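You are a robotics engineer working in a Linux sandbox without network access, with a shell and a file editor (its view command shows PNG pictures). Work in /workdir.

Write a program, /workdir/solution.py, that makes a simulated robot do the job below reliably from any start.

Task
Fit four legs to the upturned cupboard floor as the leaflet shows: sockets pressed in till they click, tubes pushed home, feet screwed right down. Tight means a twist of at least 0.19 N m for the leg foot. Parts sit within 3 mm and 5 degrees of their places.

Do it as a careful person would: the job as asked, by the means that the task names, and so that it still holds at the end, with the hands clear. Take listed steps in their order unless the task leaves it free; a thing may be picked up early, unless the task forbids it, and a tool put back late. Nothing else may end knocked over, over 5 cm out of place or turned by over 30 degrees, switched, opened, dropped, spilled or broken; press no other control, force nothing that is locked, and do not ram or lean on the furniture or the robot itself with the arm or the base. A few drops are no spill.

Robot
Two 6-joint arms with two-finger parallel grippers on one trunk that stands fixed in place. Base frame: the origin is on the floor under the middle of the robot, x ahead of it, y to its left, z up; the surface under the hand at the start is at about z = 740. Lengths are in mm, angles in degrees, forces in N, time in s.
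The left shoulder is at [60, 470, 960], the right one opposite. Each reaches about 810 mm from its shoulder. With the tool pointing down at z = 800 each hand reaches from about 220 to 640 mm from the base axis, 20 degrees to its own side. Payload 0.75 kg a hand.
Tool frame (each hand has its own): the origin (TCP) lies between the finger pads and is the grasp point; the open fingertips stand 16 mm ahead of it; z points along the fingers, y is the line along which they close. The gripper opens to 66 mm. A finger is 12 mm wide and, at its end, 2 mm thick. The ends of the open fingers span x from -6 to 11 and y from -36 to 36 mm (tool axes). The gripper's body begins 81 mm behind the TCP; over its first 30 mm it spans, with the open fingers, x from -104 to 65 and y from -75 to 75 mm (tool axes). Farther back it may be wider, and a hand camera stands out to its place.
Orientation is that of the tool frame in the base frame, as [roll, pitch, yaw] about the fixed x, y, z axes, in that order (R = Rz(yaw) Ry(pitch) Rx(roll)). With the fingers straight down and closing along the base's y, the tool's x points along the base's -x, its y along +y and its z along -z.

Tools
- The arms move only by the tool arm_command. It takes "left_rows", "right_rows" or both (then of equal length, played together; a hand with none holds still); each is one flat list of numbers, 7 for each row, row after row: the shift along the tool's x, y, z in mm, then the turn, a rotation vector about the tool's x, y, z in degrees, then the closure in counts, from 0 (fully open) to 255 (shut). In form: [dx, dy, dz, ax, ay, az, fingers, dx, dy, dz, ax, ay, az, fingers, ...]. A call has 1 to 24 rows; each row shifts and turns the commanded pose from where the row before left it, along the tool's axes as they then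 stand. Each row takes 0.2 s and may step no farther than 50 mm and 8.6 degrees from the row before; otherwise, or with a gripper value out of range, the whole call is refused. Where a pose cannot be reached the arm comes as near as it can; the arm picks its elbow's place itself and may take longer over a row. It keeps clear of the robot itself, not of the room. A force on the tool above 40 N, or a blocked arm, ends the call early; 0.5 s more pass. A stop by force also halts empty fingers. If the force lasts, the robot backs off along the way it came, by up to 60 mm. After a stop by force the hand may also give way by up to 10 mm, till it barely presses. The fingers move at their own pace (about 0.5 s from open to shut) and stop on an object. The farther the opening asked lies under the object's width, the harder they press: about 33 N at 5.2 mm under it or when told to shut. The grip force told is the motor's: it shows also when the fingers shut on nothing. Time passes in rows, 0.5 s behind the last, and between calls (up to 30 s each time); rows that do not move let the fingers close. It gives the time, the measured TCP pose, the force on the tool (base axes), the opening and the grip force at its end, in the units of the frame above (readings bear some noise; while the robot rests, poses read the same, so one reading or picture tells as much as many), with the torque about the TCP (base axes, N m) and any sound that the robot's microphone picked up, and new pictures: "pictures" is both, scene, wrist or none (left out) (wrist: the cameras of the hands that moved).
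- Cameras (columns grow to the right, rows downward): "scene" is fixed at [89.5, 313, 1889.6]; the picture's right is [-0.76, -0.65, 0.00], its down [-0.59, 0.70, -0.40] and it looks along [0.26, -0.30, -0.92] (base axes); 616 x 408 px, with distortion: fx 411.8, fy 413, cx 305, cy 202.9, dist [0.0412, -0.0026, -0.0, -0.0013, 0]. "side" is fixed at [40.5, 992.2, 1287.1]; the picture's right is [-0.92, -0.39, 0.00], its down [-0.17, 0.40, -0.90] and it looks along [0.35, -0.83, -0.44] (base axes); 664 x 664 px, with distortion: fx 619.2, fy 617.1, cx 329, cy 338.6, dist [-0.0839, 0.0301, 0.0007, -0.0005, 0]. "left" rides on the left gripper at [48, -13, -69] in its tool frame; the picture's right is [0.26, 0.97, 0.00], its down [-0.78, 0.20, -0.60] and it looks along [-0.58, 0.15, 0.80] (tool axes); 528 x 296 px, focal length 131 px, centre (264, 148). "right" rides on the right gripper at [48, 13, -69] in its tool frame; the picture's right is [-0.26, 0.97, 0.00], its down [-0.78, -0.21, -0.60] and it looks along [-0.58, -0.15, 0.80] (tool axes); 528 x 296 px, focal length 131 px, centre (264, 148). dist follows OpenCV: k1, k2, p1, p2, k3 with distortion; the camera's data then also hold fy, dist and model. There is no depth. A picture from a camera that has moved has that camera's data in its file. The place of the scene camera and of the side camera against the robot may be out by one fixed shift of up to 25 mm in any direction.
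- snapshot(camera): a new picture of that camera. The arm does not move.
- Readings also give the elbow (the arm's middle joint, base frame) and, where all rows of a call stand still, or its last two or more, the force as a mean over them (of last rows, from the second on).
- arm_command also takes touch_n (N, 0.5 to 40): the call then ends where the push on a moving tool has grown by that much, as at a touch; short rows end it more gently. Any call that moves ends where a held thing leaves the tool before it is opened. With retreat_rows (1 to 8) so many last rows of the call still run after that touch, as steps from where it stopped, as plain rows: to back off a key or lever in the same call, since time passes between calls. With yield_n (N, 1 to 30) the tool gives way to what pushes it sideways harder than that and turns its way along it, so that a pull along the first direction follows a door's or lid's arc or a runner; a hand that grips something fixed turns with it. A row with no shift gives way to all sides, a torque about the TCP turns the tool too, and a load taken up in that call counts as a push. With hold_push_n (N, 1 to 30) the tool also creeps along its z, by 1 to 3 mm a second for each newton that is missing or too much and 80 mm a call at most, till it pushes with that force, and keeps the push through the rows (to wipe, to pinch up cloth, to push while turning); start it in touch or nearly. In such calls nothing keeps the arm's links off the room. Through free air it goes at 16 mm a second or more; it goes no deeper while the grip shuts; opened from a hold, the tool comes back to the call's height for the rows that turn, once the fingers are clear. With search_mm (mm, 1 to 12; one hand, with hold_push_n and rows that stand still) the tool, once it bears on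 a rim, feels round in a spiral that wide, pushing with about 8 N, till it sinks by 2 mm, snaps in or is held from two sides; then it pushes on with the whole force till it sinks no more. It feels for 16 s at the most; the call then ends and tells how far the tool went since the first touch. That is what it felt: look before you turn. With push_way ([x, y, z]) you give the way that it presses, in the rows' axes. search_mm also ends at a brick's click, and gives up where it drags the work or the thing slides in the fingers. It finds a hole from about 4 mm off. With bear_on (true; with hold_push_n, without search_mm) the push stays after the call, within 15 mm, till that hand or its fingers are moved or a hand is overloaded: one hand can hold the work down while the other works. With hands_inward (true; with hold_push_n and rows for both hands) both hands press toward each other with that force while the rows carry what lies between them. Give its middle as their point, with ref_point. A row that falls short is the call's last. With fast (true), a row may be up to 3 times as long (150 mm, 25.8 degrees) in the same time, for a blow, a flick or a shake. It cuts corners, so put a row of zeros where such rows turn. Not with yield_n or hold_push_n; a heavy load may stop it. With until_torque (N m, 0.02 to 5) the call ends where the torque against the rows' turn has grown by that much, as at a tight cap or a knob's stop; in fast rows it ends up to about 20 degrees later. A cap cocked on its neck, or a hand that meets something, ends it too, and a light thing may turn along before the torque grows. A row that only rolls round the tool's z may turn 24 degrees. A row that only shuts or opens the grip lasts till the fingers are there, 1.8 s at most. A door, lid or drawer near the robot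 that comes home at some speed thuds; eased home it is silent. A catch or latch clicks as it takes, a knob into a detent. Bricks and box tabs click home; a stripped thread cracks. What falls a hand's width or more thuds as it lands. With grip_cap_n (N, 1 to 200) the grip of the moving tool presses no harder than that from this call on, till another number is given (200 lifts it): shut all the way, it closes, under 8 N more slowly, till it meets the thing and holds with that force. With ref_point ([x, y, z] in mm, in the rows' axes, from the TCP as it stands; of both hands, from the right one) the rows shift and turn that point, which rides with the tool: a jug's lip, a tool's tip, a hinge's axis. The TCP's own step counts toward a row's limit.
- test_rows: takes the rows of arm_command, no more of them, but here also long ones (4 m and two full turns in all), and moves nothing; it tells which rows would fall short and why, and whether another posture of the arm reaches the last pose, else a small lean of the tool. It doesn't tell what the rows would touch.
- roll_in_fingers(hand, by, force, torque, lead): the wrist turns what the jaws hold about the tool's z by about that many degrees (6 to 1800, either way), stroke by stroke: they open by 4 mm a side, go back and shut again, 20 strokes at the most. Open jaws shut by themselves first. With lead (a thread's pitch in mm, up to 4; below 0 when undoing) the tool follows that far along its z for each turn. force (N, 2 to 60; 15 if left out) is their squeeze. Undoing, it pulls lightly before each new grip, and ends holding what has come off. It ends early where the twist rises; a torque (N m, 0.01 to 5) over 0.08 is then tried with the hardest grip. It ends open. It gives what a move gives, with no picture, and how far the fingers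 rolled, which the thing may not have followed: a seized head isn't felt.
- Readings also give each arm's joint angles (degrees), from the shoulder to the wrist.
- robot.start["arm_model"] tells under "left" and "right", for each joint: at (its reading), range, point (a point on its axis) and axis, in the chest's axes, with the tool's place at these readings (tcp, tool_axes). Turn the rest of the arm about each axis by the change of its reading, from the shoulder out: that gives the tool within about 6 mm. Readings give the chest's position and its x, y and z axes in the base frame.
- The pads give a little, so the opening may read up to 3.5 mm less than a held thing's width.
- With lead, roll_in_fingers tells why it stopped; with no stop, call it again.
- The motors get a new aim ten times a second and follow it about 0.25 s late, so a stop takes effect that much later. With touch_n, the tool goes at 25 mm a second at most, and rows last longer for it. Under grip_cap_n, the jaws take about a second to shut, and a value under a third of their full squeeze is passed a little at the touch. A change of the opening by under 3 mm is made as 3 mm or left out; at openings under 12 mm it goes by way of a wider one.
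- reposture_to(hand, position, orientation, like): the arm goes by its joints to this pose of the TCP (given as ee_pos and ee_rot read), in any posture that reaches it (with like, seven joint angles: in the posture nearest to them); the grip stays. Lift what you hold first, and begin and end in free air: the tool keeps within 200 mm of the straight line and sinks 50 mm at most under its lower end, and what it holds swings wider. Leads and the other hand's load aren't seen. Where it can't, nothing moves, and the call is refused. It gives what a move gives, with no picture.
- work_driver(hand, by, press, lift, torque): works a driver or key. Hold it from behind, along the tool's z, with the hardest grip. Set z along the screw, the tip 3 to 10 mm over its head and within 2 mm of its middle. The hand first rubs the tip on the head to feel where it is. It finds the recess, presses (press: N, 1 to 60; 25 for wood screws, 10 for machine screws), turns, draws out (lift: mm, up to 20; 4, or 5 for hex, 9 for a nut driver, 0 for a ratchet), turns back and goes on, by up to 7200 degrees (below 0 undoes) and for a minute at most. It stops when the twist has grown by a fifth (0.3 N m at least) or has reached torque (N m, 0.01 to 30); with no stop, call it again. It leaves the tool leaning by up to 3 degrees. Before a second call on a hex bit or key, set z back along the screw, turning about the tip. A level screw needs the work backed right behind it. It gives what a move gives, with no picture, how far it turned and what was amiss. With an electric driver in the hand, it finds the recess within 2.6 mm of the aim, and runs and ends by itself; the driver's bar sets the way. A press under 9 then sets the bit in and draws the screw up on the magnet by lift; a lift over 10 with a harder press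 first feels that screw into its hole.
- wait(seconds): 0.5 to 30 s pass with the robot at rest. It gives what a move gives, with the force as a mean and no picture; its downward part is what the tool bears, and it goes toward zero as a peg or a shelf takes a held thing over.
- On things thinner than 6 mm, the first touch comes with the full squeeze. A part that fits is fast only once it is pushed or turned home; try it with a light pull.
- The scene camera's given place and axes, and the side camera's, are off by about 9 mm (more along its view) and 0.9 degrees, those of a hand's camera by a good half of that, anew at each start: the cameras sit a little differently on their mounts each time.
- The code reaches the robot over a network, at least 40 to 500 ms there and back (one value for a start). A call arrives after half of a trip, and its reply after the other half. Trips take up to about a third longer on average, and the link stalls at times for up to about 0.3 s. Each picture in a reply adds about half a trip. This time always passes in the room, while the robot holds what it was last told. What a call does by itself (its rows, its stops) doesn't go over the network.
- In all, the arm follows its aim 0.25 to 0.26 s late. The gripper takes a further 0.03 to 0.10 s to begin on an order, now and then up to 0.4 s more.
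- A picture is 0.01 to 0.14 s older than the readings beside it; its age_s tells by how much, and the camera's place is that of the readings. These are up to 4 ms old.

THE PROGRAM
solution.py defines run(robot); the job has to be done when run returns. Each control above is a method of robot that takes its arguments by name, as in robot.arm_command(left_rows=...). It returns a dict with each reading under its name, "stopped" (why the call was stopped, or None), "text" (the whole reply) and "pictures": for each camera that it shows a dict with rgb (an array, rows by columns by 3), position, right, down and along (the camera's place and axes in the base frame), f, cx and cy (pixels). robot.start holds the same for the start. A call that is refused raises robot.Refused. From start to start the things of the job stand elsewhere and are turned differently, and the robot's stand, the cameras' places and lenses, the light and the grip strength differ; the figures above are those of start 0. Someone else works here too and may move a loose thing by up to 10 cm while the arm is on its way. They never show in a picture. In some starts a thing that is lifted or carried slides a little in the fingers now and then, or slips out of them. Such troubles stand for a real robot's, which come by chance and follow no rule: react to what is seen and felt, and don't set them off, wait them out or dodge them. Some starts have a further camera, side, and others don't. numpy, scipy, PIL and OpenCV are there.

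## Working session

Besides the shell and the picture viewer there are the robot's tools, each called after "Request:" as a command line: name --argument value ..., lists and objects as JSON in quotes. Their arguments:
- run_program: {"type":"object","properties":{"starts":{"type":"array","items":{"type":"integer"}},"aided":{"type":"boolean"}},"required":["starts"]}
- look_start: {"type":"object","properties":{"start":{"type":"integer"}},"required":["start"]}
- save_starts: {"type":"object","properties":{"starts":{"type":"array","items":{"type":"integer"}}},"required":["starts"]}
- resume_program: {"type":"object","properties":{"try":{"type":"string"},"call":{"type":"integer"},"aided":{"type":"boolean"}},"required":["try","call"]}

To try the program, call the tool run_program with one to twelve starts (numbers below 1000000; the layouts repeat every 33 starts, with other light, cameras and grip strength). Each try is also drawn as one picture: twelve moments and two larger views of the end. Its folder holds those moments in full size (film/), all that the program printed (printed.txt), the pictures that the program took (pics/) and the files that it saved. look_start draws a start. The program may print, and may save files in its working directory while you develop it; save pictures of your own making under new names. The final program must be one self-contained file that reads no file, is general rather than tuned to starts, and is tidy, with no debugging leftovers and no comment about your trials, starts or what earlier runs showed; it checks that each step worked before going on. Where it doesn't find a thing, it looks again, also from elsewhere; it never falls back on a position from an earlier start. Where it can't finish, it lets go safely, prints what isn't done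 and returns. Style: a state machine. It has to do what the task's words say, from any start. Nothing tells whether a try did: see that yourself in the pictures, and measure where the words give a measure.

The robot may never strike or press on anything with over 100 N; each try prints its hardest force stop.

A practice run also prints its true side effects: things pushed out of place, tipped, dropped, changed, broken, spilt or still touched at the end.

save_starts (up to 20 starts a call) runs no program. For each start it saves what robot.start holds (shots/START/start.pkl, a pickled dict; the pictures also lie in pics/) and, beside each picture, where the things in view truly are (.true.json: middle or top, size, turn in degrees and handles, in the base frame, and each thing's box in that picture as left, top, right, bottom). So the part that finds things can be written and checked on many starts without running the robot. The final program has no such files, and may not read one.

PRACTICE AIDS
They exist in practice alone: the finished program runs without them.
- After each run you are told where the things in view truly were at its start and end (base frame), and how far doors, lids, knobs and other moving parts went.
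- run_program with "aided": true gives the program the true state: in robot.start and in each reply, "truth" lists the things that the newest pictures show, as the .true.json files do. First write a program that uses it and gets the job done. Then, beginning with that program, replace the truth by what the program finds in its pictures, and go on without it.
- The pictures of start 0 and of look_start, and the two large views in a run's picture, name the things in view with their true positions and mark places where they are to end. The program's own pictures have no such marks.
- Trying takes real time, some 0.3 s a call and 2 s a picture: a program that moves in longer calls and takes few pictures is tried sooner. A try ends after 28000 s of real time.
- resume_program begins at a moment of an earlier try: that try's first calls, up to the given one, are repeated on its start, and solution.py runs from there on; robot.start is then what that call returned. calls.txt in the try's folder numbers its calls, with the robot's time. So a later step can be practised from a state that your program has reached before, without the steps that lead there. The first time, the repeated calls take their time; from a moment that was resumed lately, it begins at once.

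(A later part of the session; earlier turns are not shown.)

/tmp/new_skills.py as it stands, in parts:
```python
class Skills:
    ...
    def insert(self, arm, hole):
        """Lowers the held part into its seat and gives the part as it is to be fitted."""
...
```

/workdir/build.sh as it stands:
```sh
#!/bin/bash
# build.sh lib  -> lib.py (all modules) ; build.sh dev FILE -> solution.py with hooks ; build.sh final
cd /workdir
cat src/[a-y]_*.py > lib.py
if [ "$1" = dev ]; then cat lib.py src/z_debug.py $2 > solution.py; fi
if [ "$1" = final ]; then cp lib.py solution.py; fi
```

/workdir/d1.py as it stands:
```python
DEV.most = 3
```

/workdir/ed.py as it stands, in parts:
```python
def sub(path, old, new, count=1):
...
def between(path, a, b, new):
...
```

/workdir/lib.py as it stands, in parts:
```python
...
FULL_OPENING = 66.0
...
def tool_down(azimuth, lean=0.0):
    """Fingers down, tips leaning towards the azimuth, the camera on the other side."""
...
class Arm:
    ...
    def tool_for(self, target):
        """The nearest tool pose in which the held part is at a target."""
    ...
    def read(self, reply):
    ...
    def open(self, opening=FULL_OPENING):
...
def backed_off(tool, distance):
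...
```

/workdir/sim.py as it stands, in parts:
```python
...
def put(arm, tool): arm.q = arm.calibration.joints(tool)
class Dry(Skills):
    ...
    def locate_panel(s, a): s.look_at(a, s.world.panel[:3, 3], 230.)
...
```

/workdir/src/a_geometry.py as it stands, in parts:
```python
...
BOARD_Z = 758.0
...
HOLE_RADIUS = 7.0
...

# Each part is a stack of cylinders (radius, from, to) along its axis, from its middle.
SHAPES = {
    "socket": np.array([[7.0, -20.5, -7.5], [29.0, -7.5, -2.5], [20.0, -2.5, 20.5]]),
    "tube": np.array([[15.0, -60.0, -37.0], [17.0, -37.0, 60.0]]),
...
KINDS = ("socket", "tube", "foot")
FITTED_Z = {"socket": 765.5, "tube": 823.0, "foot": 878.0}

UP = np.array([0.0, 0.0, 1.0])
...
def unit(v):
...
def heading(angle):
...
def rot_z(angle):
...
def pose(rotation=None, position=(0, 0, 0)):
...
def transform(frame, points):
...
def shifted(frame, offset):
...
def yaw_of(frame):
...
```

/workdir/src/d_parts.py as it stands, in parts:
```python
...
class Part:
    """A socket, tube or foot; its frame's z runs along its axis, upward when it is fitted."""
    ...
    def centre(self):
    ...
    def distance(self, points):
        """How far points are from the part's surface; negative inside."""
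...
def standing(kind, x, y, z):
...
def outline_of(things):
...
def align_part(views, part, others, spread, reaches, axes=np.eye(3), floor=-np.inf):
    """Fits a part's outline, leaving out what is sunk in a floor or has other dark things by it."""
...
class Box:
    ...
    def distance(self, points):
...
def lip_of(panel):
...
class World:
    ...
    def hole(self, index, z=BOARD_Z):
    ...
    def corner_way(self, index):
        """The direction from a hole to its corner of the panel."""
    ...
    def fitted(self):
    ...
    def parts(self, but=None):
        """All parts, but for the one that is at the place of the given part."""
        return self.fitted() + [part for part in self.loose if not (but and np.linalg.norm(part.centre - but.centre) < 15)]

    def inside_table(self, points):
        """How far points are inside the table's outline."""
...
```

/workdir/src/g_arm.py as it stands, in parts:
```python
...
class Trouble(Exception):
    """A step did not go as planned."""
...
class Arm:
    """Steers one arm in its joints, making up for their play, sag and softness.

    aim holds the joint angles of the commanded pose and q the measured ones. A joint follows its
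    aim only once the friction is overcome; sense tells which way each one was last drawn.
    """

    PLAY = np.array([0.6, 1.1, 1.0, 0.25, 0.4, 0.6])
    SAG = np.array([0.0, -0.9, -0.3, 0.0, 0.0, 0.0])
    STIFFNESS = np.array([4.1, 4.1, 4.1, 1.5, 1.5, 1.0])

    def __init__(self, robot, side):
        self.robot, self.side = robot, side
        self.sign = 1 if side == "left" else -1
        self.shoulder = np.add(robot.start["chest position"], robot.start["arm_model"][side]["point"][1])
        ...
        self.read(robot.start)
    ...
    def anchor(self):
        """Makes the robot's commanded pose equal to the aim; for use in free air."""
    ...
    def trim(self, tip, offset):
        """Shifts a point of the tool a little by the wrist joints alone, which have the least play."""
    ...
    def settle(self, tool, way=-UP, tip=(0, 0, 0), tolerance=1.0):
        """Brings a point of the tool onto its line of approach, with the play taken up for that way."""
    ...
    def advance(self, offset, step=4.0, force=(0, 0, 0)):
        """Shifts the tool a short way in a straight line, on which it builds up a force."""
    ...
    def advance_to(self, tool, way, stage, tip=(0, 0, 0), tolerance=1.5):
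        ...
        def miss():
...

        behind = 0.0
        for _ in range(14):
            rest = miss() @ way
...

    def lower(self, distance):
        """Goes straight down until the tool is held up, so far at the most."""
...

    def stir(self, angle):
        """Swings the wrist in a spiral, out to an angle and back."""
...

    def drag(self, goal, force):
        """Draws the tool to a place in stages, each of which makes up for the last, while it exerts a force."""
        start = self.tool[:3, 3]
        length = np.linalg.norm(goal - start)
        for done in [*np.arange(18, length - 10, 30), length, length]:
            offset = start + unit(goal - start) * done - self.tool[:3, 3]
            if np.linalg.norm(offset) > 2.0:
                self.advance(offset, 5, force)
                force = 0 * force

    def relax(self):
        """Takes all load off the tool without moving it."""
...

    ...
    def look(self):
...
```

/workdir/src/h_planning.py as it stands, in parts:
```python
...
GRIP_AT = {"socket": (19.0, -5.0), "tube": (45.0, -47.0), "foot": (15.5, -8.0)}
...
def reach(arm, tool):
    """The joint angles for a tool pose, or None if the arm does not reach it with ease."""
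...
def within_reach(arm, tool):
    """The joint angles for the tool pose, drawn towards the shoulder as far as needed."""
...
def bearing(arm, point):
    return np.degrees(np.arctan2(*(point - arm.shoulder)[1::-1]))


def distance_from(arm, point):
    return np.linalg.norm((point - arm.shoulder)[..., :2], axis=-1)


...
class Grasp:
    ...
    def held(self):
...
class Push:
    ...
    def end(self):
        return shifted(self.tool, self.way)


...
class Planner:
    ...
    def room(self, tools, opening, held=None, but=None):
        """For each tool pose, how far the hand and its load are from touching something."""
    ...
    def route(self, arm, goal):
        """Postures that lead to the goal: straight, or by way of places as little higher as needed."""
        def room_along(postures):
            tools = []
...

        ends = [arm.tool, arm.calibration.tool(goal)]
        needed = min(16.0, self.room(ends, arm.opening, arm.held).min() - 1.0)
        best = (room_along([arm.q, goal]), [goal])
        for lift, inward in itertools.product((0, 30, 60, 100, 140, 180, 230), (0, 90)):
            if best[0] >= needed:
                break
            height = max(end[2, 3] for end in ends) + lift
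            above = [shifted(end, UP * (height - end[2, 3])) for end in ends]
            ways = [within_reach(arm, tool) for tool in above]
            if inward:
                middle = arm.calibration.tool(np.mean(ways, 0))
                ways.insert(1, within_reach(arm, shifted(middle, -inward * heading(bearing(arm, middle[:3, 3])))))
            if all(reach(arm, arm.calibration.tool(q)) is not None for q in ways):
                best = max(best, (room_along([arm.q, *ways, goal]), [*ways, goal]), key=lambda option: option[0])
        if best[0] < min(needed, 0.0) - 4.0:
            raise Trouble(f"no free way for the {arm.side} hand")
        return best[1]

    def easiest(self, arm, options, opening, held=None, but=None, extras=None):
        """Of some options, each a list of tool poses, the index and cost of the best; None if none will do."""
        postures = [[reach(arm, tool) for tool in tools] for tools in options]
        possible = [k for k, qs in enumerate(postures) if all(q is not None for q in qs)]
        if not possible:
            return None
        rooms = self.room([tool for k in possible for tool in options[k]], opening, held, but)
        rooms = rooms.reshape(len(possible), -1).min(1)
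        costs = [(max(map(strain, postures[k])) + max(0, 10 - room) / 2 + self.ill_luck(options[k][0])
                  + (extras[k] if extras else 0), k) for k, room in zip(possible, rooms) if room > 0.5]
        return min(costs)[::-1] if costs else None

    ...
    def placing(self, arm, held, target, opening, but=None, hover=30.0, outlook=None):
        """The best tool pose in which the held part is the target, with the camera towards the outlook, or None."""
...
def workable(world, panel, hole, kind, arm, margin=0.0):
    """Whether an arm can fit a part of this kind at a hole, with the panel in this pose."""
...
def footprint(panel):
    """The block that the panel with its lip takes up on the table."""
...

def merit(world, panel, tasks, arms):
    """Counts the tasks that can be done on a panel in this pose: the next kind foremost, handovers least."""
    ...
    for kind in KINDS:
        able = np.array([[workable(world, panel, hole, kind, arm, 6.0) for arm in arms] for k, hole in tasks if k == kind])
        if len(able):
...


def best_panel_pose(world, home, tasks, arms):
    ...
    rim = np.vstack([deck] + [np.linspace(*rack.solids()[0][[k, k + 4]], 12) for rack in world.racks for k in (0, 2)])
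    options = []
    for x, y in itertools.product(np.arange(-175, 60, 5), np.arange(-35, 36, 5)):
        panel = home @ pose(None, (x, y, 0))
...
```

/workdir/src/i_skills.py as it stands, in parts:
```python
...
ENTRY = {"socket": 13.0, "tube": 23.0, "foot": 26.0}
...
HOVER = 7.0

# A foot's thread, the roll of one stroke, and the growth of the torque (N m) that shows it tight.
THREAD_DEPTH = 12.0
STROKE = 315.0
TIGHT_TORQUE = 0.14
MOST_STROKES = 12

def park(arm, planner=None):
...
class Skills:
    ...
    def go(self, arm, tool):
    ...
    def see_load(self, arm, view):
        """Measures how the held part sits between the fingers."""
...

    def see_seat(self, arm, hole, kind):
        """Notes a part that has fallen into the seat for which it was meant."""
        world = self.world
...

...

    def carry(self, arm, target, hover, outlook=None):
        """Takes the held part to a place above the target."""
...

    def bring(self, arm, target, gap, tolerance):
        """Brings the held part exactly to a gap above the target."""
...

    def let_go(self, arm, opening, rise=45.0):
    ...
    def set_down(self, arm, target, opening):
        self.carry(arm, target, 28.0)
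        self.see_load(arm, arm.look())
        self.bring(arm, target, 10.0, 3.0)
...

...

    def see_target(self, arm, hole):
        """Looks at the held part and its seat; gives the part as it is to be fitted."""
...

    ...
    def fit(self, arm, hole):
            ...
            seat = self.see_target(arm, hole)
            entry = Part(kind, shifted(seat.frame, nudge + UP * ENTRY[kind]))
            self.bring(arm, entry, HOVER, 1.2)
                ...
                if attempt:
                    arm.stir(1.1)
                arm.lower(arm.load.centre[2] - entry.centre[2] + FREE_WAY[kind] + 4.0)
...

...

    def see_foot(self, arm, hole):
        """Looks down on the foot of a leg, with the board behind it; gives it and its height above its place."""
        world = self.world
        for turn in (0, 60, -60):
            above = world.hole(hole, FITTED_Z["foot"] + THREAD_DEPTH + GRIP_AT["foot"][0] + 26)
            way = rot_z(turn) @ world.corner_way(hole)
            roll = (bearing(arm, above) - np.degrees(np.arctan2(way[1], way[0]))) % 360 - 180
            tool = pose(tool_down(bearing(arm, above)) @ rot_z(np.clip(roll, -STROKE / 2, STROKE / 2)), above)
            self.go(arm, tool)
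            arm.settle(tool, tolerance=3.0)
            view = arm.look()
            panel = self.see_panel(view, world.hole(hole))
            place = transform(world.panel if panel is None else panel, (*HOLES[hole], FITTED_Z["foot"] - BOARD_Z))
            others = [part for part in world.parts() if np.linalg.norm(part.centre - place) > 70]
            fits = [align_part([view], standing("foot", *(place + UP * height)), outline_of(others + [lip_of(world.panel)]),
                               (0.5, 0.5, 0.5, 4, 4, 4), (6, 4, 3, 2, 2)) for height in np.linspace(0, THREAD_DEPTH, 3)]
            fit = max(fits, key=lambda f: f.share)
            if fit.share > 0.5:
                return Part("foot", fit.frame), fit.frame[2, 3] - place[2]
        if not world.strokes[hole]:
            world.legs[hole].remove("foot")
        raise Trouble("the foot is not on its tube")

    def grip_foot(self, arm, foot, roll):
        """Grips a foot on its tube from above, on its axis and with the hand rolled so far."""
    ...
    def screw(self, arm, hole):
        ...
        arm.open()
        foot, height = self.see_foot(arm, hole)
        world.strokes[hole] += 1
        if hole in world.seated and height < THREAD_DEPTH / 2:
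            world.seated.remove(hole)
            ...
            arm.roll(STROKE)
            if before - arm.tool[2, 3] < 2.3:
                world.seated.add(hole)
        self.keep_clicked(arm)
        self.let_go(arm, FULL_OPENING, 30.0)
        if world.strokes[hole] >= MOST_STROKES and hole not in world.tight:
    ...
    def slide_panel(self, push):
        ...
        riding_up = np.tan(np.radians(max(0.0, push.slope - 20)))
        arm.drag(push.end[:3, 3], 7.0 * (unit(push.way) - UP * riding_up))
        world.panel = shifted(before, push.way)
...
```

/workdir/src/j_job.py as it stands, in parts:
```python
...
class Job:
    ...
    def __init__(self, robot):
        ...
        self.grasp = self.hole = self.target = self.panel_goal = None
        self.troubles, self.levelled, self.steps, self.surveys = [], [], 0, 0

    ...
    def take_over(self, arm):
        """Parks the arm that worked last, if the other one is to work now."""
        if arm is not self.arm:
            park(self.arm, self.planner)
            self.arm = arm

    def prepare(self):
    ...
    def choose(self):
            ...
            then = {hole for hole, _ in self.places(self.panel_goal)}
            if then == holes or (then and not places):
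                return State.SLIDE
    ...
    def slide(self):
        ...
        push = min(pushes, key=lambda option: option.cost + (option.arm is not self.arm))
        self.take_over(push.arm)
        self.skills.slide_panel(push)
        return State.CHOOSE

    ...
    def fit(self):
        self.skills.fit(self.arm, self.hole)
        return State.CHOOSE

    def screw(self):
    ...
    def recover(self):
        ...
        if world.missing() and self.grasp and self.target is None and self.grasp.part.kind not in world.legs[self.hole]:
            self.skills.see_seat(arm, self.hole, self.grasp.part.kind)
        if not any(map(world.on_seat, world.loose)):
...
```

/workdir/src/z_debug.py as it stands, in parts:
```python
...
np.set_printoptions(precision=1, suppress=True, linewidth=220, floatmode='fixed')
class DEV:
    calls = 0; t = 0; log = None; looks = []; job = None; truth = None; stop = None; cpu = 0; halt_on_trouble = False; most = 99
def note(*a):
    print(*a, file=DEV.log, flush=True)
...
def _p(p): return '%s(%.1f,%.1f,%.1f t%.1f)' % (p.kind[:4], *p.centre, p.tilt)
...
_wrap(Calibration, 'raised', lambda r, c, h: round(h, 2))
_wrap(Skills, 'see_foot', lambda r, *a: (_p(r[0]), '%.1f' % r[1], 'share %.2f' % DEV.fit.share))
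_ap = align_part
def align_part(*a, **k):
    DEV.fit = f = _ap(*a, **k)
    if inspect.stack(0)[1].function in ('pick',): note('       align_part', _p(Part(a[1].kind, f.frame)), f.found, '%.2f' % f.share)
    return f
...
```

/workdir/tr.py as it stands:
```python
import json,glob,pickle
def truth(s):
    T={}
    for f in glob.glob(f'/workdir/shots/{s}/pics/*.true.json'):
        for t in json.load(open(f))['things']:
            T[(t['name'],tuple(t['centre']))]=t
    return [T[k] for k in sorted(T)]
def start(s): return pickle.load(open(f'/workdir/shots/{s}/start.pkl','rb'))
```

```bash
cd /workdir && cat > e1.py <<'EOF'
from ed import *
sub('a_geometry.py', '''# Each part is a stack of cylinders (radius, from, to) along its axis, from its middle.
SHAPES = {
''', '''# Each part is a stack of cylinders (radius, from, to) along its axis, from its middle; a hole is a disc.
SHAPES = {
    "hole": np.array([[HOLE_RADIUS, -0.1, 0.1]]),
''')
sub('a_geometry.py', '''FITTED_Z = {"socket": 765.5,''', '''FITTED_Z = {"hole": BOARD_Z, "socket": 765.5,''')
# --- arm
sub('g_arm.py', 'STIFFNESS = np.array([4.1, 4.1, 4.1,', 'STIFFNESS = np.array([1.4, 4.1, 4.1,')
between('g_arm.py', '        behind = 0.0\n', '    def lower(', '''        behind, friction = 0.0, np.clip(self.force[2], 3.0, 6.0)
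        for _ in range(16):
            rest = miss() @ way
            if rest < 1.5 or behind > 18.0 or self.force[2] > friction + 6.0:
                break
            length = rest / np.ceil(rest / stage)
            self.advance(way * length)
            behind += miss() @ way - (rest - length)
            aside = miss() - (miss() @ way) * way
            if self.force[2] < friction + 2.5 and np.linalg.norm(aside) > tolerance:
                self.trim(tip, aside)
        return np.linalg.norm(miss())

''')
between('g_arm.py', '    def drag(', '    def relax(', '''    def drag(self, goal, force):
        """Draws the tool to a place in stages, each of which makes up for the last, while it exerts a force."""
        start = self.tool[:3, 3]
        way, length = unit(goal - start), np.linalg.norm(goal - start)
        for done in [*np.arange(22, length - 10, 28), *[length] * 4]:
            offset = start + way * done - self.tool[:3, 3]
            if offset @ way > 2.0:
                self.advance(offset, 5, force)
                force = 0 * force

''')
# --- planning
sub('h_planning.py', 'np.arctan2(*(point - arm.shoulder)[1::-1])', 'np.arctan2(*(point - arm.calibration.shoulder)[1::-1])')
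sub('h_planning.py', 'np.linalg.norm((point - arm.shoulder)[..., :2], axis=-1)', 'np.linalg.norm((point - arm.calibration.shoulder)[..., :2], axis=-1)')
sub('h_planning.py', 'return shifted(self.tool, self.way)', 'return shifted(self.tool, self.way + 3 * unit(self.way))')
between('h_planning.py', '        def room_along(', '    def easiest(', '''        ends = [arm.tool, arm.calibration.tool(goal)]
        end_rooms = self.room(ends, arm.opening, arm.held)

        def margins(postures):
            """The least room on the way beyond what is wanted, which grows away from the ends, and the least room."""
            tools = []
            for a, b in zip([arm.q, *postures], postures):
                tools += map(arm.calibration.tool, np.linspace(a, b, 2 + int(np.abs(b - a) @ (8, 8, 6, 3, 3, 2) / 22)))
            rooms = self.room(tools, arm.opening, arm.held)
            aways = np.linalg.norm(np.array(tools)[:, None, :2, 3] - np.array(ends)[:, :2, 3], axis=-1)
            return np.min(rooms - np.minimum(20.0, np.min(end_rooms - 2.0 + 0.4 * aways, axis=1))), rooms.min()

        best = (*margins([goal]), [goal])
        for lift, inward in itertools.product((0, 30, 60, 100, 140, 180, 230), (0, 90)):
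            if best[0] >= 0:
                break
            height = max(end[2, 3] for end in ends) + lift
            ways = [within_reach(arm, shifted(end, UP * (height - end[2, 3]))) for end in ends]
            if inward:
                middle = arm.calibration.tool(np.mean(ways, 0))
                ways.insert(1, within_reach(arm, shifted(middle, -inward * heading(bearing(arm, middle[:3, 3])))))
            if all(reach(arm, arm.calibration.tool(q)) is not None for q in ways):
                best = max(best, (*margins([*ways, goal]), [*ways, goal]), key=lambda option: option[0])
        if best[1] < min(*end_rooms, 0.0) - 5.0:
            raise Trouble(f"no free way for the {arm.side} hand")
        return best[2]

''')
sub('h_planning.py', 'def merit(world, panel, tasks, arms):', 'def merit(world, panel, tasks, arms, margin):')
sub('h_planning.py', 'workable(world, panel, hole, kind, arm, 6.0)', 'workable(world, panel, hole, kind, arm, margin)')
between('h_planning.py', '    options = []\n    for x, y in itertools.product(np.arange(-175', None, '''    options = [(-np.inf, world.panel)]
    for x, y in itertools.product(np.arange(-175, 60, 5), np.arange(-35, 36, 5)):
        place = transform(home, (x, y, 0))
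        way = np.abs(place - world.panel[:3, 3])
        turn = np.clip(yaw_of(home) - yaw_of(world.panel), -way.max() / 20, way.max() / 20)
        panel = pose(rot_z(turn) @ world.panel[:3, :3], place)
        if way.max() > 7 and world.inside_table(place) > 12 and footprint(panel).distance(rim).min() > 10:
            score = merit(world, panel, tasks, arms, 5.0) + 0.015 * merit(world, panel, tasks, arms, 13.0)
            options.append((score - 0.02 * way[0] - 0.04 * (way[1] + abs(y)), panel))
    return max(options, key=lambda option: option[0])[1]
''')
# --- skills
sub('i_skills.py', '''# A foot's thread, the roll of one stroke, and the growth of the torque (N m) that shows it tight.
THREAD_DEPTH = 12.0
STROKE = 315.0
TIGHT_TORQUE = 0.14
MOST_STROKES = 12''', '''# A foot's thread, the roll of one stroke, and the torque beyond the wrist's friction (N m) that shows it tight.
THREAD_DEPTH, THREAD_TURNS = 12.0, 3
STROKE = 315.0
TIGHT_TORQUE = 0.07
MOST_STROKES = 9''')
between('i_skills.py', '    def see_seat(', '        """Notes a part that has fallen', '''    def see_seat(self, view, hole, load):
        """Finds a bare hole, or the socket in it, and shifts the panel to agree; tells whether it is in sight."""
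        world = self.world
        kind = "socket" if world.legs[hole] else "hole"
        seat = standing(kind, *world.hole(hole, FITTED_Z[kind]))
        others = outline_of(world.parts(but=seat) + [load, lip_of(world.panel)])
        starts = [np.zeros(3)] + [8 * heading(angle) for angle in range(0, 360, 60)]
        fits = [align_part([view], Part(kind, shifted(seat.frame, start)), others, (0.3, 0.3, 0.3, 6, 6, 0.5),
                           (5, 3, 2, 2), floor=BOARD_Z) for start in starts]
        fit = max(fits, key=lambda f: f.found * f.share)
        if fit.found < 24 or fit.share < 0.6:
            return False
        world.panel = shifted(world.panel, (fit.frame[:3, 3] - seat.centre) * (1, 1, 0))
        return True

    def see_fallen(self, arm, hole, kind):
''')
sub('j_job.py', 'self.skills.see_seat(arm', 'self.skills.see_fallen(arm')
sub('d_parts.py', '''        return self.fitted() + [part for part in self.loose if not (but and np.linalg.norm(part.centre - but.centre) < 15)]''',
 '''        return [part for part in self.fitted() + self.loose if not (but and np.linalg.norm(part.centre - but.centre) < 15)]''')
between('i_skills.py', '    def see_target(', '            entry = Part(kind, shifted(seat.frame', '''    def see_target(self, arm, hole, gap=None):
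        """Looks at the held part and its seat, from a gap above it; gives the part as it is to be fitted."""
        kind = arm.held.kind
        for _ in range(3):
            if gap:
                self.bring(arm, self.viewpoint(arm, hole, arm.tool), gap, 3.0)
            view = arm.look()
            self.see_load(arm, view)
            if self.see_seat(view, hole, arm.load):
                return standing(kind, *self.world.hole(hole, FITTED_Z[kind]))
            self.world.mishaps.append(arm.tool)
            self.locate_panel(arm)
            self.carry_to_seat(arm, hole)
        raise Trouble("the seat is not in plain sight")

    def viewpoint(self, arm, hole, tool):
        """The held part at the mouth of its seat; a socket beside it, so that the camera sees the hole."""
        kind = arm.held.kind
        aside = -40.0 * (kind == "socket") * unit(tool[:3, :2] @ arm.calibration.given_mount[:2, 3] * (1, 1, 0))
        return standing(kind, *self.world.hole(hole, FITTED_Z[kind] + ENTRY[kind]) + aside)

    def carry_to_seat(self, arm, hole):
        kind = arm.held.kind
        above = standing(kind, *self.world.hole(hole, FITTED_Z[kind] + ENTRY[kind]))
        tool = self.posture(arm, above, 24.0, self.world.corner_way(hole))
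        place = tool[:3, 3] + self.viewpoint(arm, hole, tool).centre - above.centre + UP * 24
        self.go(arm, arm.calibration.tool(within_reach(arm, pose(tool[:3, :3], place))))

    def fit(self, arm, hole):
        """Lowers the held part into its seat, a little aside at each new try, and pushes it home."""
        kind = arm.held.kind
        push_home = {"socket": self.press_socket, "tube": self.push_tube, "foot": self.start_foot}[kind]
        self.carry_to_seat(arm, hole)
        self.see_target(arm, hole)
        for nudge in [np.zeros(3)] * 2 + [2.0 * heading(angle) for angle in range(0, 360, 72)]:
            seat = self.see_target(arm, hole, HOVER + 1)
''')
sub('i_skills.py', 'arm.stir(1.1)', 'arm.stir(1.1 if kind == "foot" else 1.6)')
between('i_skills.py', '    def carry(', '    def bring(', '''    def posture(self, arm, target, hover, outlook=None):
        """The tool pose in which the held part is to be put at a target."""
        tool = self.planner.placing(arm, arm.held, target, arm.opening + 10, hover=hover, outlook=outlook)
        if tool is None:
            raise Trouble(f"no posture for placing the {target.kind}")
        return tool

''')
sub('i_skills.py', '        self.carry(arm, target, 28.0)\n', '        self.go(arm, shifted(self.posture(arm, target, 28.0), UP * 28))\n')
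between('i_skills.py', '    def see_foot(', '    def grip_foot(', '''    def see_foot(self, arm, hole):
        """Looks down on the foot of a leg, with the board behind it."""
        world = self.world
        for turn in (0, 60, -60):
            above = world.hole(hole, FITTED_Z["foot"] + THREAD_DEPTH + GRIP_AT["foot"][0] + 26)
            way = rot_z(turn) @ world.corner_way(hole)
            roll = (bearing(arm, above) - np.degrees(np.arctan2(way[1], way[0]))) % 360 - 180
            tool = pose(tool_down(bearing(arm, above)) @ rot_z(np.clip(roll, -STROKE / 2, STROKE / 2)), above)
            self.go(arm, tool)
            arm.settle(tool, tolerance=3.0)
            view, place = arm.look(), world.hole(hole, FITTED_Z["foot"])
            others = [part for part in world.parts() if np.linalg.norm((part.centre - place)[:2]) > 30]
            fits = [align_part([view], standing("foot", *(place + UP * height)), outline_of(others + [lip_of(world.panel)]),
                               (0.5, 0.5, 0.5, 4, 4, 4), (6, 4, 3, 2, 2)) for height in np.linspace(0, THREAD_DEPTH, 3)]
            fit = max(fits, key=lambda f: f.share)
            if fit.share > 0.6:
                return Part("foot", fit.frame)
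            self.locate_panel(arm)
        if not world.strokes[hole]:
            world.legs[hole].remove("foot")
        raise Trouble("the foot is not on its tube")

''')
sub('i_skills.py', '''        foot, height = self.see_foot(arm, hole)
        world.strokes[hole] += 1
        if hole in world.seated and height < THREAD_DEPTH / 2:''', '''        foot = self.see_foot(arm, hole)
        if hole in world.seated and foot.centre[2] < FITTED_Z["foot"] + THREAD_DEPTH / 2:''')
sub('i_skills.py', '''            if before - arm.tool[2, 3] < 2.3:
                world.seated.add(hole)
''', '''            if before - arm.tool[2, 3] < 2.3 and (world.strokes[hole] + 1) * STROKE > THREAD_TURNS * 360:
                world.seated.add(hole)
        world.strokes[hole] += 1
''')
sub('i_skills.py', 'self.let_go(arm, FULL_OPENING, 30.0)', 'self.let_go(arm, FULL_OPENING, 36.0)')
sub('i_skills.py', 'arm.drag(push.end[:3, 3], 7.0 *', 'arm.drag(push.end[:3, 3], 6.0 *')
# --- job
sub('j_job.py', '''        """Parks the arm that worked last, if the other one is to work now."""
        if arm is not self.arm:
            park(self.arm, self.planner)
            self.arm = arm
''', '''        """Readies an arm for a step; the other one is parked."""
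        if arm is not self.arm:
            park(self.arm, self.planner)
            self.arm = arm
        arm.anchor()
''')
sub('j_job.py', 'self.troubles, self.levelled, self.steps, self.surveys = [], [], 0, 0', 'self.troubles, self.levelled = [], []\n        self.steps = self.surveys = self.slides = 0')
sub('j_job.py', 'if then == holes or (then and not places):', 'if (then == holes and self.slides < 5) or (then and not places):')
sub('j_job.py', '''        self.take_over(push.arm)
''', '''        self.take_over(push.arm)
        self.slides += 1
''')
sub('j_job.py', '''        self.skills.fit(self.arm, self.hole)
''', '''        self.skills.fit(self.arm, self.hole)
        self.slides = 0
''')
sub('z_debug.py', "lambda r, *a: (_p(r[0]), '%.1f' % r[1], 'share %.2f' % DEV.fit.share))", "lambda r, *a: _p(r))\n_wrap(Skills, 'see_seat', lambda r, s, v, h, l: (r, s.world.hole(h)[:2], max((f.found, round(f.share, 2)) for f in DEV.fits[-7:])))")
sub('z_debug.py', "    DEV.fit = f = _ap(*a, **k)\n", "    DEV.fit = f = _ap(*a, **k); DEV.fits = DEV.fits[-9:] + [f]\n")
sub('z_debug.py', "class DEV:\n", "class DEV:\n    fits = []\n")
EOF
python3 e1.py && ./build.sh lib && grep -n "parts(but\|parts()" src/*.py | wc -l; grep -n "but=" src/f_survey.py src/h_planning.py | cut -c1-140; cat sim.py | head -70
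```

```text
10
src/h_planning.py:130:    def room(self, tools, opening, held=None, but=None):
src/h_planning.py:174:    def easiest(self, arm, options, opening, held=None, but=None, extras=None):
src/h_planning.py:199:            best = self.easiest(arm, options, opening, but=part)
src/h_planning.py:206:    def placing(self, arm, held, target, opening, but=None, hover=30.0, outlook=None):
src/h_planning.py:213:        best = self.easiest(arm, options, opening, but=but, extras=extras)
src/h_planning.py:257:        for thing in [lip_of(world.panel), ROBOT_DECK, *world.leaflets, *world.parts(but=part), *keep_clear]:
src/h_planning.py:293:                if (self.placing(grasp.arm, grasp.held, target, grasp.opening, but=part) is not None
src/h_planning.py:328:        others = self.world.parts(but=part)
"""Planner dry run: the skills teleport things, but plan all routes and postures."""
from tr import *
from t1 import *
import lib, sys, multiprocessing as mp
class Fake:
    class Refused(Exception): pass
    def __init__(s, st): s.start = start(st)
def travel(self, route): self.q = np.array(route[-1]); self.aim = self.q.copy()
Arm.travel = travel; Arm.anchor = lambda s: None
def _open(s, o=66.): s.held = None; s.opening = o; s.closure = 0
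Arm.open = _open
def put(arm, tool): arm.q = arm.calibration.joints(tool)
class Dry(Skills):
    log = []
    def pick(s, g):
        a = g.arm; a.open(g.opening); s.go(a, backed_off(g.tool, 55))
        part = min(s.world.loose, key=lambda p: np.linalg.norm(p.centre - g.part.centre)); s.world.loose.remove(part)
        a.held = g.held; a.opening = g.width; a.closure = 255; put(a, shifted(g.tool, UP * 30)); s.log.append('%s%s%s' % (a.side[0].upper(), part.kind[0], '(%d)' % g.pitch if g.pitch else '')); return True
    def set_down(s, a, target, opening):
        s.carry(a, target, 28.); put(a, backed_off(shifted(a.tool, -UP * 28), 45)); s.world.loose.append(target); a.open(opening); s.log[-1] += '>' + ('t' if target.tilt > 1 else '')
    def fit(s, a, hole):
        k = a.held.kind; s.carry(a, standing(k, *s.world.hole(hole, FITTED_Z[k] + ENTRY[k])), 24., s.world.corner_way(hole))
        ang = angle_between(a.tool[:3, :2] @ a.calibration.given_mount[:2, 3], s.world.corner_way(hole))
        put(a, shifted(a.tool, UP * (45 - 24 - ENTRY[k] + (4 if k == 'foot' else 0)))); a.open(); s.world.legs[hole].append(k); s.log[-1] += '%d' % hole + ('!%d' % ang if ang > 35 else '')
    def feel_height(s, a): pass
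    def screw(s, a, hole):
        grip = s.world.hole(hole, FITTED_Z['foot'] + 12 + 15.5); tool = pose(tool_down(bearing(a, grip)) @ rot_z(-STROKE / 2), grip)
        if reach(a, backed_off(tool, 36)) is None: s.log[-1] += 'NOREACH'
        s.go(a, backed_off(tool, 36)); s.world.tight.add(hole)
    def locate_panel(s, a): s.look_at(a, s.world.panel[:3, 3], 230.)
    def slide_panel(s, p):
        a = p.arm; a.open(PUSH_OPENING); s.go(a, shifted(p.start, UP * 35)); put(a, shifted(p.end, UP * 35))
        c = transform(s.world.panel, CENTRE_OF_WEIGHT); tip = transform(p.tool, UP * 15); s.world.panel = about(c, rot_z(np.degrees(np.cross(tip - c, p.way)[2] / TURNING_AREA)), p.way) @ s.world.panel; s.log.append('slide%s%s(l%d s%d y%d r%d)' % (a.side[0].upper(), (s.world.panel - s.home)[:2, 3].round().astype(int).tolist(), angle_between(p.tool[:3, 2], -UP), p.slope, (p.end - s.world.panel)[1, 3], yaw_of(s.world.panel)))
    def look_at(s, arm, point, distance=200., aside=0.):
        arm.look = lambda: None; return super().look_at(arm, point, distance, aside)
def world_of(st, rng, front=-183):
    T = truth(st); c = [t for t in T if 'panel' in t['name']][0]['centre']; P = flat_pose(c[0], c[1] + 11, 758, 0)
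    W = World(P, transform(P, [(front, -654, -18), (500, -654, -18), (500, 638, -18), (front, 638, -18)]))
    W.racks = [Box(shifted(P, (9, y, -2)), (*-RACK_HALF, -16), (*RACK_HALF, 0)) for y in (270, -295)]
    W.leaflets = pickle.load(open('maps.pkl', 'rb'))[st].leaflets
    for t in T:
        k = t['name'].split()[-1]
        if k in KINDS and all(np.hypot(*(p.centre - t['centre'])[:2]) > 10 for p in W.loose):
            W.loose.append(resting(k, 30, rng.uniform(0, 360), np.array([*t['centre'][:2], 740.])) if t['tilt'] > 10 else standing(k, *t['centre'][:2], np.mean(t['foot_top_z'])))
    return W
def one(st, change=None):
    rng = np.random.default_rng(st); job = Job(Fake(st)); W = job.world = world_of(st, rng); job.home = W.panel; job.skills = Dry(W); job.skills.log = []; job.skills.home = W.panel; job.planner = job.skills.planner
    if change: change(W, rng)
    for a in job.arms: park(a)
    state = State.CHOOSE; t0 = time.time(); n = len(W.loose)
    while state not in (State.DONE, State.RECOVER) and job.steps < 110: state = job.step(state)
    return '%2d %s n%d %.0fs %s %s' % (st, job.home[:2, 3].astype(int), n, time.time() - t0, ' '.join(job.skills.log), 'OK' if len(W.tight) == 4 and state is State.DONE else 'FAIL %s' % job.troubles)
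if __name__ == '__main__':
    with mp.Pool(2) as p:
        for r in p.imap(one, [int(a) for a in sys.argv[1:]] or range(33)): print(r, flush=True)
```

```bash
cd /workdir && python3 - <<'EOF'
s = open('sim.py').read()
s = s.replace("s.carry(a, target, 28.);", "s.go(a, shifted(s.posture(a, target, 28.), UP * 28));")
s = s.replace("k = a.held.kind; s.carry(a, standing(k, *s.world.hole(hole, FITTED_Z[k] + ENTRY[k])), 24., s.world.corner_way(hole))", "k = a.held.kind; s.carry_to_seat(a, hole); put(a, shifted(a.tool_for(standing(k, *s.world.hole(hole, FITTED_Z[k] + ENTRY[k]))), UP * 24))")
s = s.replace("s.go(a, backed_off(tool, 36)); s.world.tight.add(hole)", "s.go(a, backed_off(tool, 36)); put(a, backed_off(tool, 24)); s.world.tight.add(hole)")
open('sim.py', 'w').write(s)
EOF
OMP_NUM_THREADS=1 timeout 550 python3 sim.py 2>&1 | cut -c1-260
```

```text
 0 [460  70] n12 5s slideL[-90, 0](l30 s42 y-10 r0) Ls2 Ls0 Ls> Rs3 Ls(38)> Rs1 Rt3 Rt1 Rt> Lt2 Rt(30)> Lt0 Lf2 Rf3 Lf0 Rf1 slideL[0, 0](l6 s22 y-13 r0) OK
 1 [460  70] n12 6s slideL[-90, 0](l30 s42 y-10 r0) Ls2 Ls0 Ls> Rs3 Ls(30)> Rs1 Rt3 Rt1 Rt> Lt2 Rt(38)> Lt0 Rf3 Lf2 Lf0 Rf(15)> Rf1 slideR[0, 0](l6 s22 y-22 r0) OK
 2 [460  70] n12 6s slideL[-90, 0](l30 s42 y-10 r0) Ls2 Ls0 Ls> Rs3 Ls> Rs1 Rt1 Rt3 Rt> Lt2 Rt(38)> Lt0 Lf2 Rf3 Rf1 Lf(30)> Lf0 slideL[0, 0](l6 s22 y-22 r0) OK
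 3 [460  70] n12 6s slideL[-90, 0](l30 s42 y-10 r0) Ls2 Ls0 Ls(15)> Rs3 Ls(30)> Rs1 Rt1 Rt3 Rt> Lt2 Rt(45)> Lt0 Lf2 Rf1 Lf0 Rf(30)> Rf3 slideL[0, 0](l6 s22 y-13 r0) OK
 4 [460  70] n12 6s Ls(15)> slideL[-90, 0](l30 s42 y-10 r0) Ls2 Ls0 Ls> Rs3 Ls(15)> Rs1 Rt3 Rt1 Rt> Lt2 Rt(30)> Lt0 Rf3 Lf2 Rf1 Lf0 slideL[0, 0](l6 s22 y-22 r0) OK
 5 [510  70] n12 8s slideL[-111, -28](l36 s53 y37 r1) Ls2 Ls0 Ls(15)> Rs3 Ls(45)> Rs1 Rt3 Rt1 Rt(15)> Lt2 Rt(30)> Lt0 Lf2 Rf1 Lf0 slideL[-130, -25](l36 s46 y-67 r0) Rf3 slideR[0, 0](l0 s16 y-38 r0) OK
 6 [460  70] n12 6s slideL[-90, 0](l30 s42 y-10 r0) Ls2 Ls0 Ls> Rs3 Ls(-15)> Rs1 Rt3 Rt1 Rt> Lt2 Rt(15)> Lt0 Rf3 Lf2 Lf0 Rf1 slideR[0, 0](l6 s22 y-16 r0) OK
 7 [460  70] n12 5s slideL[-90, 0](l30 s42 y-10 r0) Ls2 Ls0 Ls(-30)> Rs3 Ls> Rs1 Rt3 Rt1 Rt(15)> Lt2 Rt(30)> Lt0 Lf2 Rf3 Lf0 Rf1 slideR[0, 0](l6 s22 y-22 r0) OK
 8 [460 -30] n12 9s Rt> Rt> slideR[-55, 0](l30 s42 y-25 r0) Ls2 Ls0 Ls(-30)> Rs1 Ls(30)> Rs3 Rt3 Rt1 Rt> Lt0 Rt(15)> Lt2 Rf1 Lf0 Rf(30)> Rf3 Lf(30)> Lf2 slideR[0, 0](l0 s16 y-13 r0) OK
 9 [510  20] n12 8s slideL[-40, 0](l42 s59 y64 r3) slideR[-99, 0](l36 s53 y-79 r0) Ls0 Ls2 Ls(30)> Rs3 Ls(30)> Rs1 Rt1 Rt3 Rt(15)> Lt2 Rt(38)> Lt0 Lf0 Lf2 Rf3 Rf1 slideR[0, 0](l0 s17 y-12 r-1) OK
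10 [460 170] n12 9s slideL[-110, 27](l24 s42 y-47 r0) Ls2 Ls0 Ls1 Ls(30)> Ls3 Rt1 Lt(30)> Lt3 Lt(38)> Lt2 Rt(38)> Lt0 Lf2 Rf1 Lf0 Rf> Lf(30)> Lf3 slideL[0, 1](l24 s45 y12 r0) OK
11 [460  20] n12 5s slideL[-55, 0](l36 s47 y9 r1) Ls0 Ls2 Ls> Rs1 Ls(38)> Rs3 Rt3 Rt1 Rt> Lt0 Rt(30)> Lt2 Lf2 Rf3 Rf1 Lf0 slideL[0, 0](l0 s17 y-3 r0) OK
12 [460  20] n12 5s slideL[-45, 0](l36 s47 y9 r1) Ls2 Ls0 Ls(-30)> Rs1 Ls(15)> Rs3 Rt1 Rt3 Rt> Lt0 Rt(30)> Lt2 Rf3 Lf0 Lf2 Rf1 slideR[1, 0](l0 s17 y10 r0) OK
13 [460  70] n12 6s slideL[-90, 0](l30 s42 y-10 r0) Ls2 Ls0 Ls(-15)> Rs3 Ls> Rs1 Rt1 Rt3 Rt> Lt2 Rt(38)> Lt0 Rf3 Lf2 Rf1 Lf(45)> Lf0 slideL[0, 0](l6 s22 y-16 r0) OK
14 [460  70] n12 6s slideL[-90, 0](l30 s42 y-10 r0) Ls2 Ls0 Ls(15)> Rs3 Ls(15)> Rs1 Rt3 Rt1 Rt> Lt2 Rt(38)> Lt0 Rf3 Lf2 Rf1 Lf0 slideL[0, 0](l6 s22 y-13 r0) OK
15 [410 170] n12 8s slideL[-65, 16](l12 s32 y-48 r0) Ls2 Ls0 Ls3 Ls1 Rt1 Rt(-15)> Lt3 Rt(15)> Lt0 Rt(30)> Lt2 slideL[-65, 25](l6 s27 y-230 r0) Lf2 Lf0 Rf1 Rf(38)> Lf(38)> Lf3 slideL[0, 9](l30 s51 y10 r0) OK
16 [460  20] n12 6s slideL[-55, 0](l36 s47 y9 r1) Ls2 Ls0 Ls(-30)> Rs1 Ls(15)> Rs3 Rt3 Rt1 Rt> Lt0 Rt> Lt2 Lf2 Rf3 Lf0 Rf(30)> Rf1 slideR[1, 0](l12 s33 y6 r0) OK
17 [460  70] n12 6s slideL[-90, 0](l30 s42 y-10 r0) Ls2 Ls0 Ls> Rs3 Ls(30)> Rs1 Rt3 Rt1 Rt> Lt2 Rt(38)> Lt0 Lf2 Rf3 Rf1 Lf0 slideL[0, 0](l6 s22 y-22 r0) OK
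18 [410  20] n12 4s Ls0 Ls2 Ls> Rs1 Ls(-15)> Rs3 Rt1 Rt3 Rt> Lt0 Rt(15)> Lt2 Lf2 Rf1 Lf0 Rf3 OK
19 [460 120] n12 6s slideL[-110, -28](l24 s42 y16 r0) Ls2 Ls0 Ls1 Ls(30)> Rs3 Rt1 Rt3 Rt(15)> Lt2 Rt(38)> Lt0 Rf1 Lf2 Rf3 Lf0 slideL[1, -1](l30 s46 y-23 r-4) OK
20 [410  70] n12 6s slideL[-40, 0](l24 s42 y-16 r0) Ls2 Ls0 Ls> Rs1 Ls(-15)> Rs3 Rt3 Rt1 Rt(-15)> Lt0 Rt(15)> Lt2 Lf2 Rf3 Rf1 Lf0 slideL[0, 0](l6 s22 y-22 r0) OK
21 [460  70] n12 8s Rt> slideL[-90, 0](l30 s42 y-10 r0) Ls2 Ls0 Ls> Rs3 Ls> Rs1 Rt3 Rt1 Rt> Lt2 Rt(30)> Lt0 Rf1 Lf2 Rf3 Lf0 slideL[0, 0](l6 s22 y-7 r0) OK
22 [460  70] n12 9s Rt> slideL[-90, 0](l30 s42 y-10 r0) Ls2 Ls0 Ls(-30)> Rs3 Ls> Rs1 Rt3 Rt1 Rt> Lt2 Rt(30)> Lt0 Lf2 Rf3 Rf1 Lf0 slideL[0, 0](l6 s22 y-22 r0) OK
23 [460  70] n12 8s Rt> slideL[-90, 0](l30 s42 y-10 r0) Ls2 Ls0 Ls> Rs3 Ls(15)> Rs1 Rt3 Rt1 Rt> Lt2 Rt> Lt0 Lf2 Lf0 Rf3 Rf(45)> Rf1 slideR[0, 0](l6 s22 y-16 r0) OK
24 [460 -30] n12 8s Rt> slideR[-55, 0](l30 s42 y-25 r0) Ls2 Ls0 Ls> Rs1 Ls(50)> Rs3 Rt3 Rt1 Rt> Lt0 Rt> Lt2 Lf2 Rf3 Lf0 Rf1 slideR[0, 0](l0 s16 y-13 r0) OK
25 [410  20] n12 5s Ls0 Ls2 Ls> Rs1 Ls(15)> Rs3 Rt1 Rt3 Rt> Lt0 Rt(45)> Lt2 Rf3 Rf1 Lf2 Lf0 OK
26 [510 170] n12 26s Ls2 Ls0 Ls(-30)> Ls1!45 Rt> slideL[-165, 25](l36 s52 y-35 r0) Ls(30)> Ls3 Rt(-45)> Lt3 slideL[-110, 12](l30 s51 y20 r0) Rt1 Rt(15)> Lt0 Rt(30)> Lt2 Lf2 Lf0 Rf> Lf(30)> Lf1 slideL[-165, 25](l12 s32 y-54 r0) Rf(38)> Lf(38)> Lf3 slideL[0, 0](
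27 [460  70] n12 10s Rt> slideL[-90, 0](l30 s42 y-10 r0) Ls2 Ls0 Ls> Rs3 Ls(38)> Rs1 Rt3 Rt1 Rt> Lt2 Rt(30)> Lt0 Rf3 Lf2 Lf(15)> Lf0 Rf(30)> Rf1 slideR[0, 0](l6 s22 y-16 r0) OK
28 [410  20] n12 5s Ls0 Ls2 Ls> Rs1 Ls> Rs3!133 Rt3 Rt1 Rt> Lt0 Rt(30)> Lt2 Rf3 Lf2 Rf1 Lf0 OK
29 [460 -30] n12 8s Rt> slideR[-55, 0](l30 s42 y-25 r0) Ls2 Ls0 Ls(30)> Rs1 Ls(30)> Rs3 Rt3 Rt1 Rt> Lt0 Rt(15)> Lt2 Lf2 Rf3 Lf0 Rf(30)> Rf1 slideR[0, 0](l0 s16 y-13 r0) OK
30 [510  70] n12 10s Rt> slideL[-111, -28](l36 s53 y37 r1) Ls2 Ls0 Ls(15)> Rs3 Ls(38)> Rs1 Rt3 Rt1 Rt(-15)> Lt2 Rt(38)> Lt0 Rf1 Lf2 Lf0 slideL[-130, -25](l36 s46 y-67 r0) Rf3 slideR[0, 0](l0 s16 y-35 r0) OK
31 [460  20] n12 7s Rt> slideR[-55, 0](l36 s47 y-45 r-1) Ls0 Ls2 Ls> Rs1 Ls(30)> Rs3 Rt3 Rt1 Rt> Lt0 Rt> Lt2 Rf3 Lf2 Lf0 Rf1 slideR[-1, 0](l0 s19 y-44 r0) OK
32 [460  70] n12 9s Rt> slideL[-90, 0](l30 s42 y-10 r0) Ls0 Ls2 Ls(-30)> Rs3 Ls(15)> Rs1 Rt3 Rt1 Rt> Lt2 Rt(30)> Lt0 Lf2 Rf3 Rf1 Lf0 slideL[0, 0](l6 s22 y-7 r0) OK
```

```bash
cd /workdir && echo 'DEV.most = 6' > d1.py && ./build.sh dev d1.py
```

```text
(no output)
```

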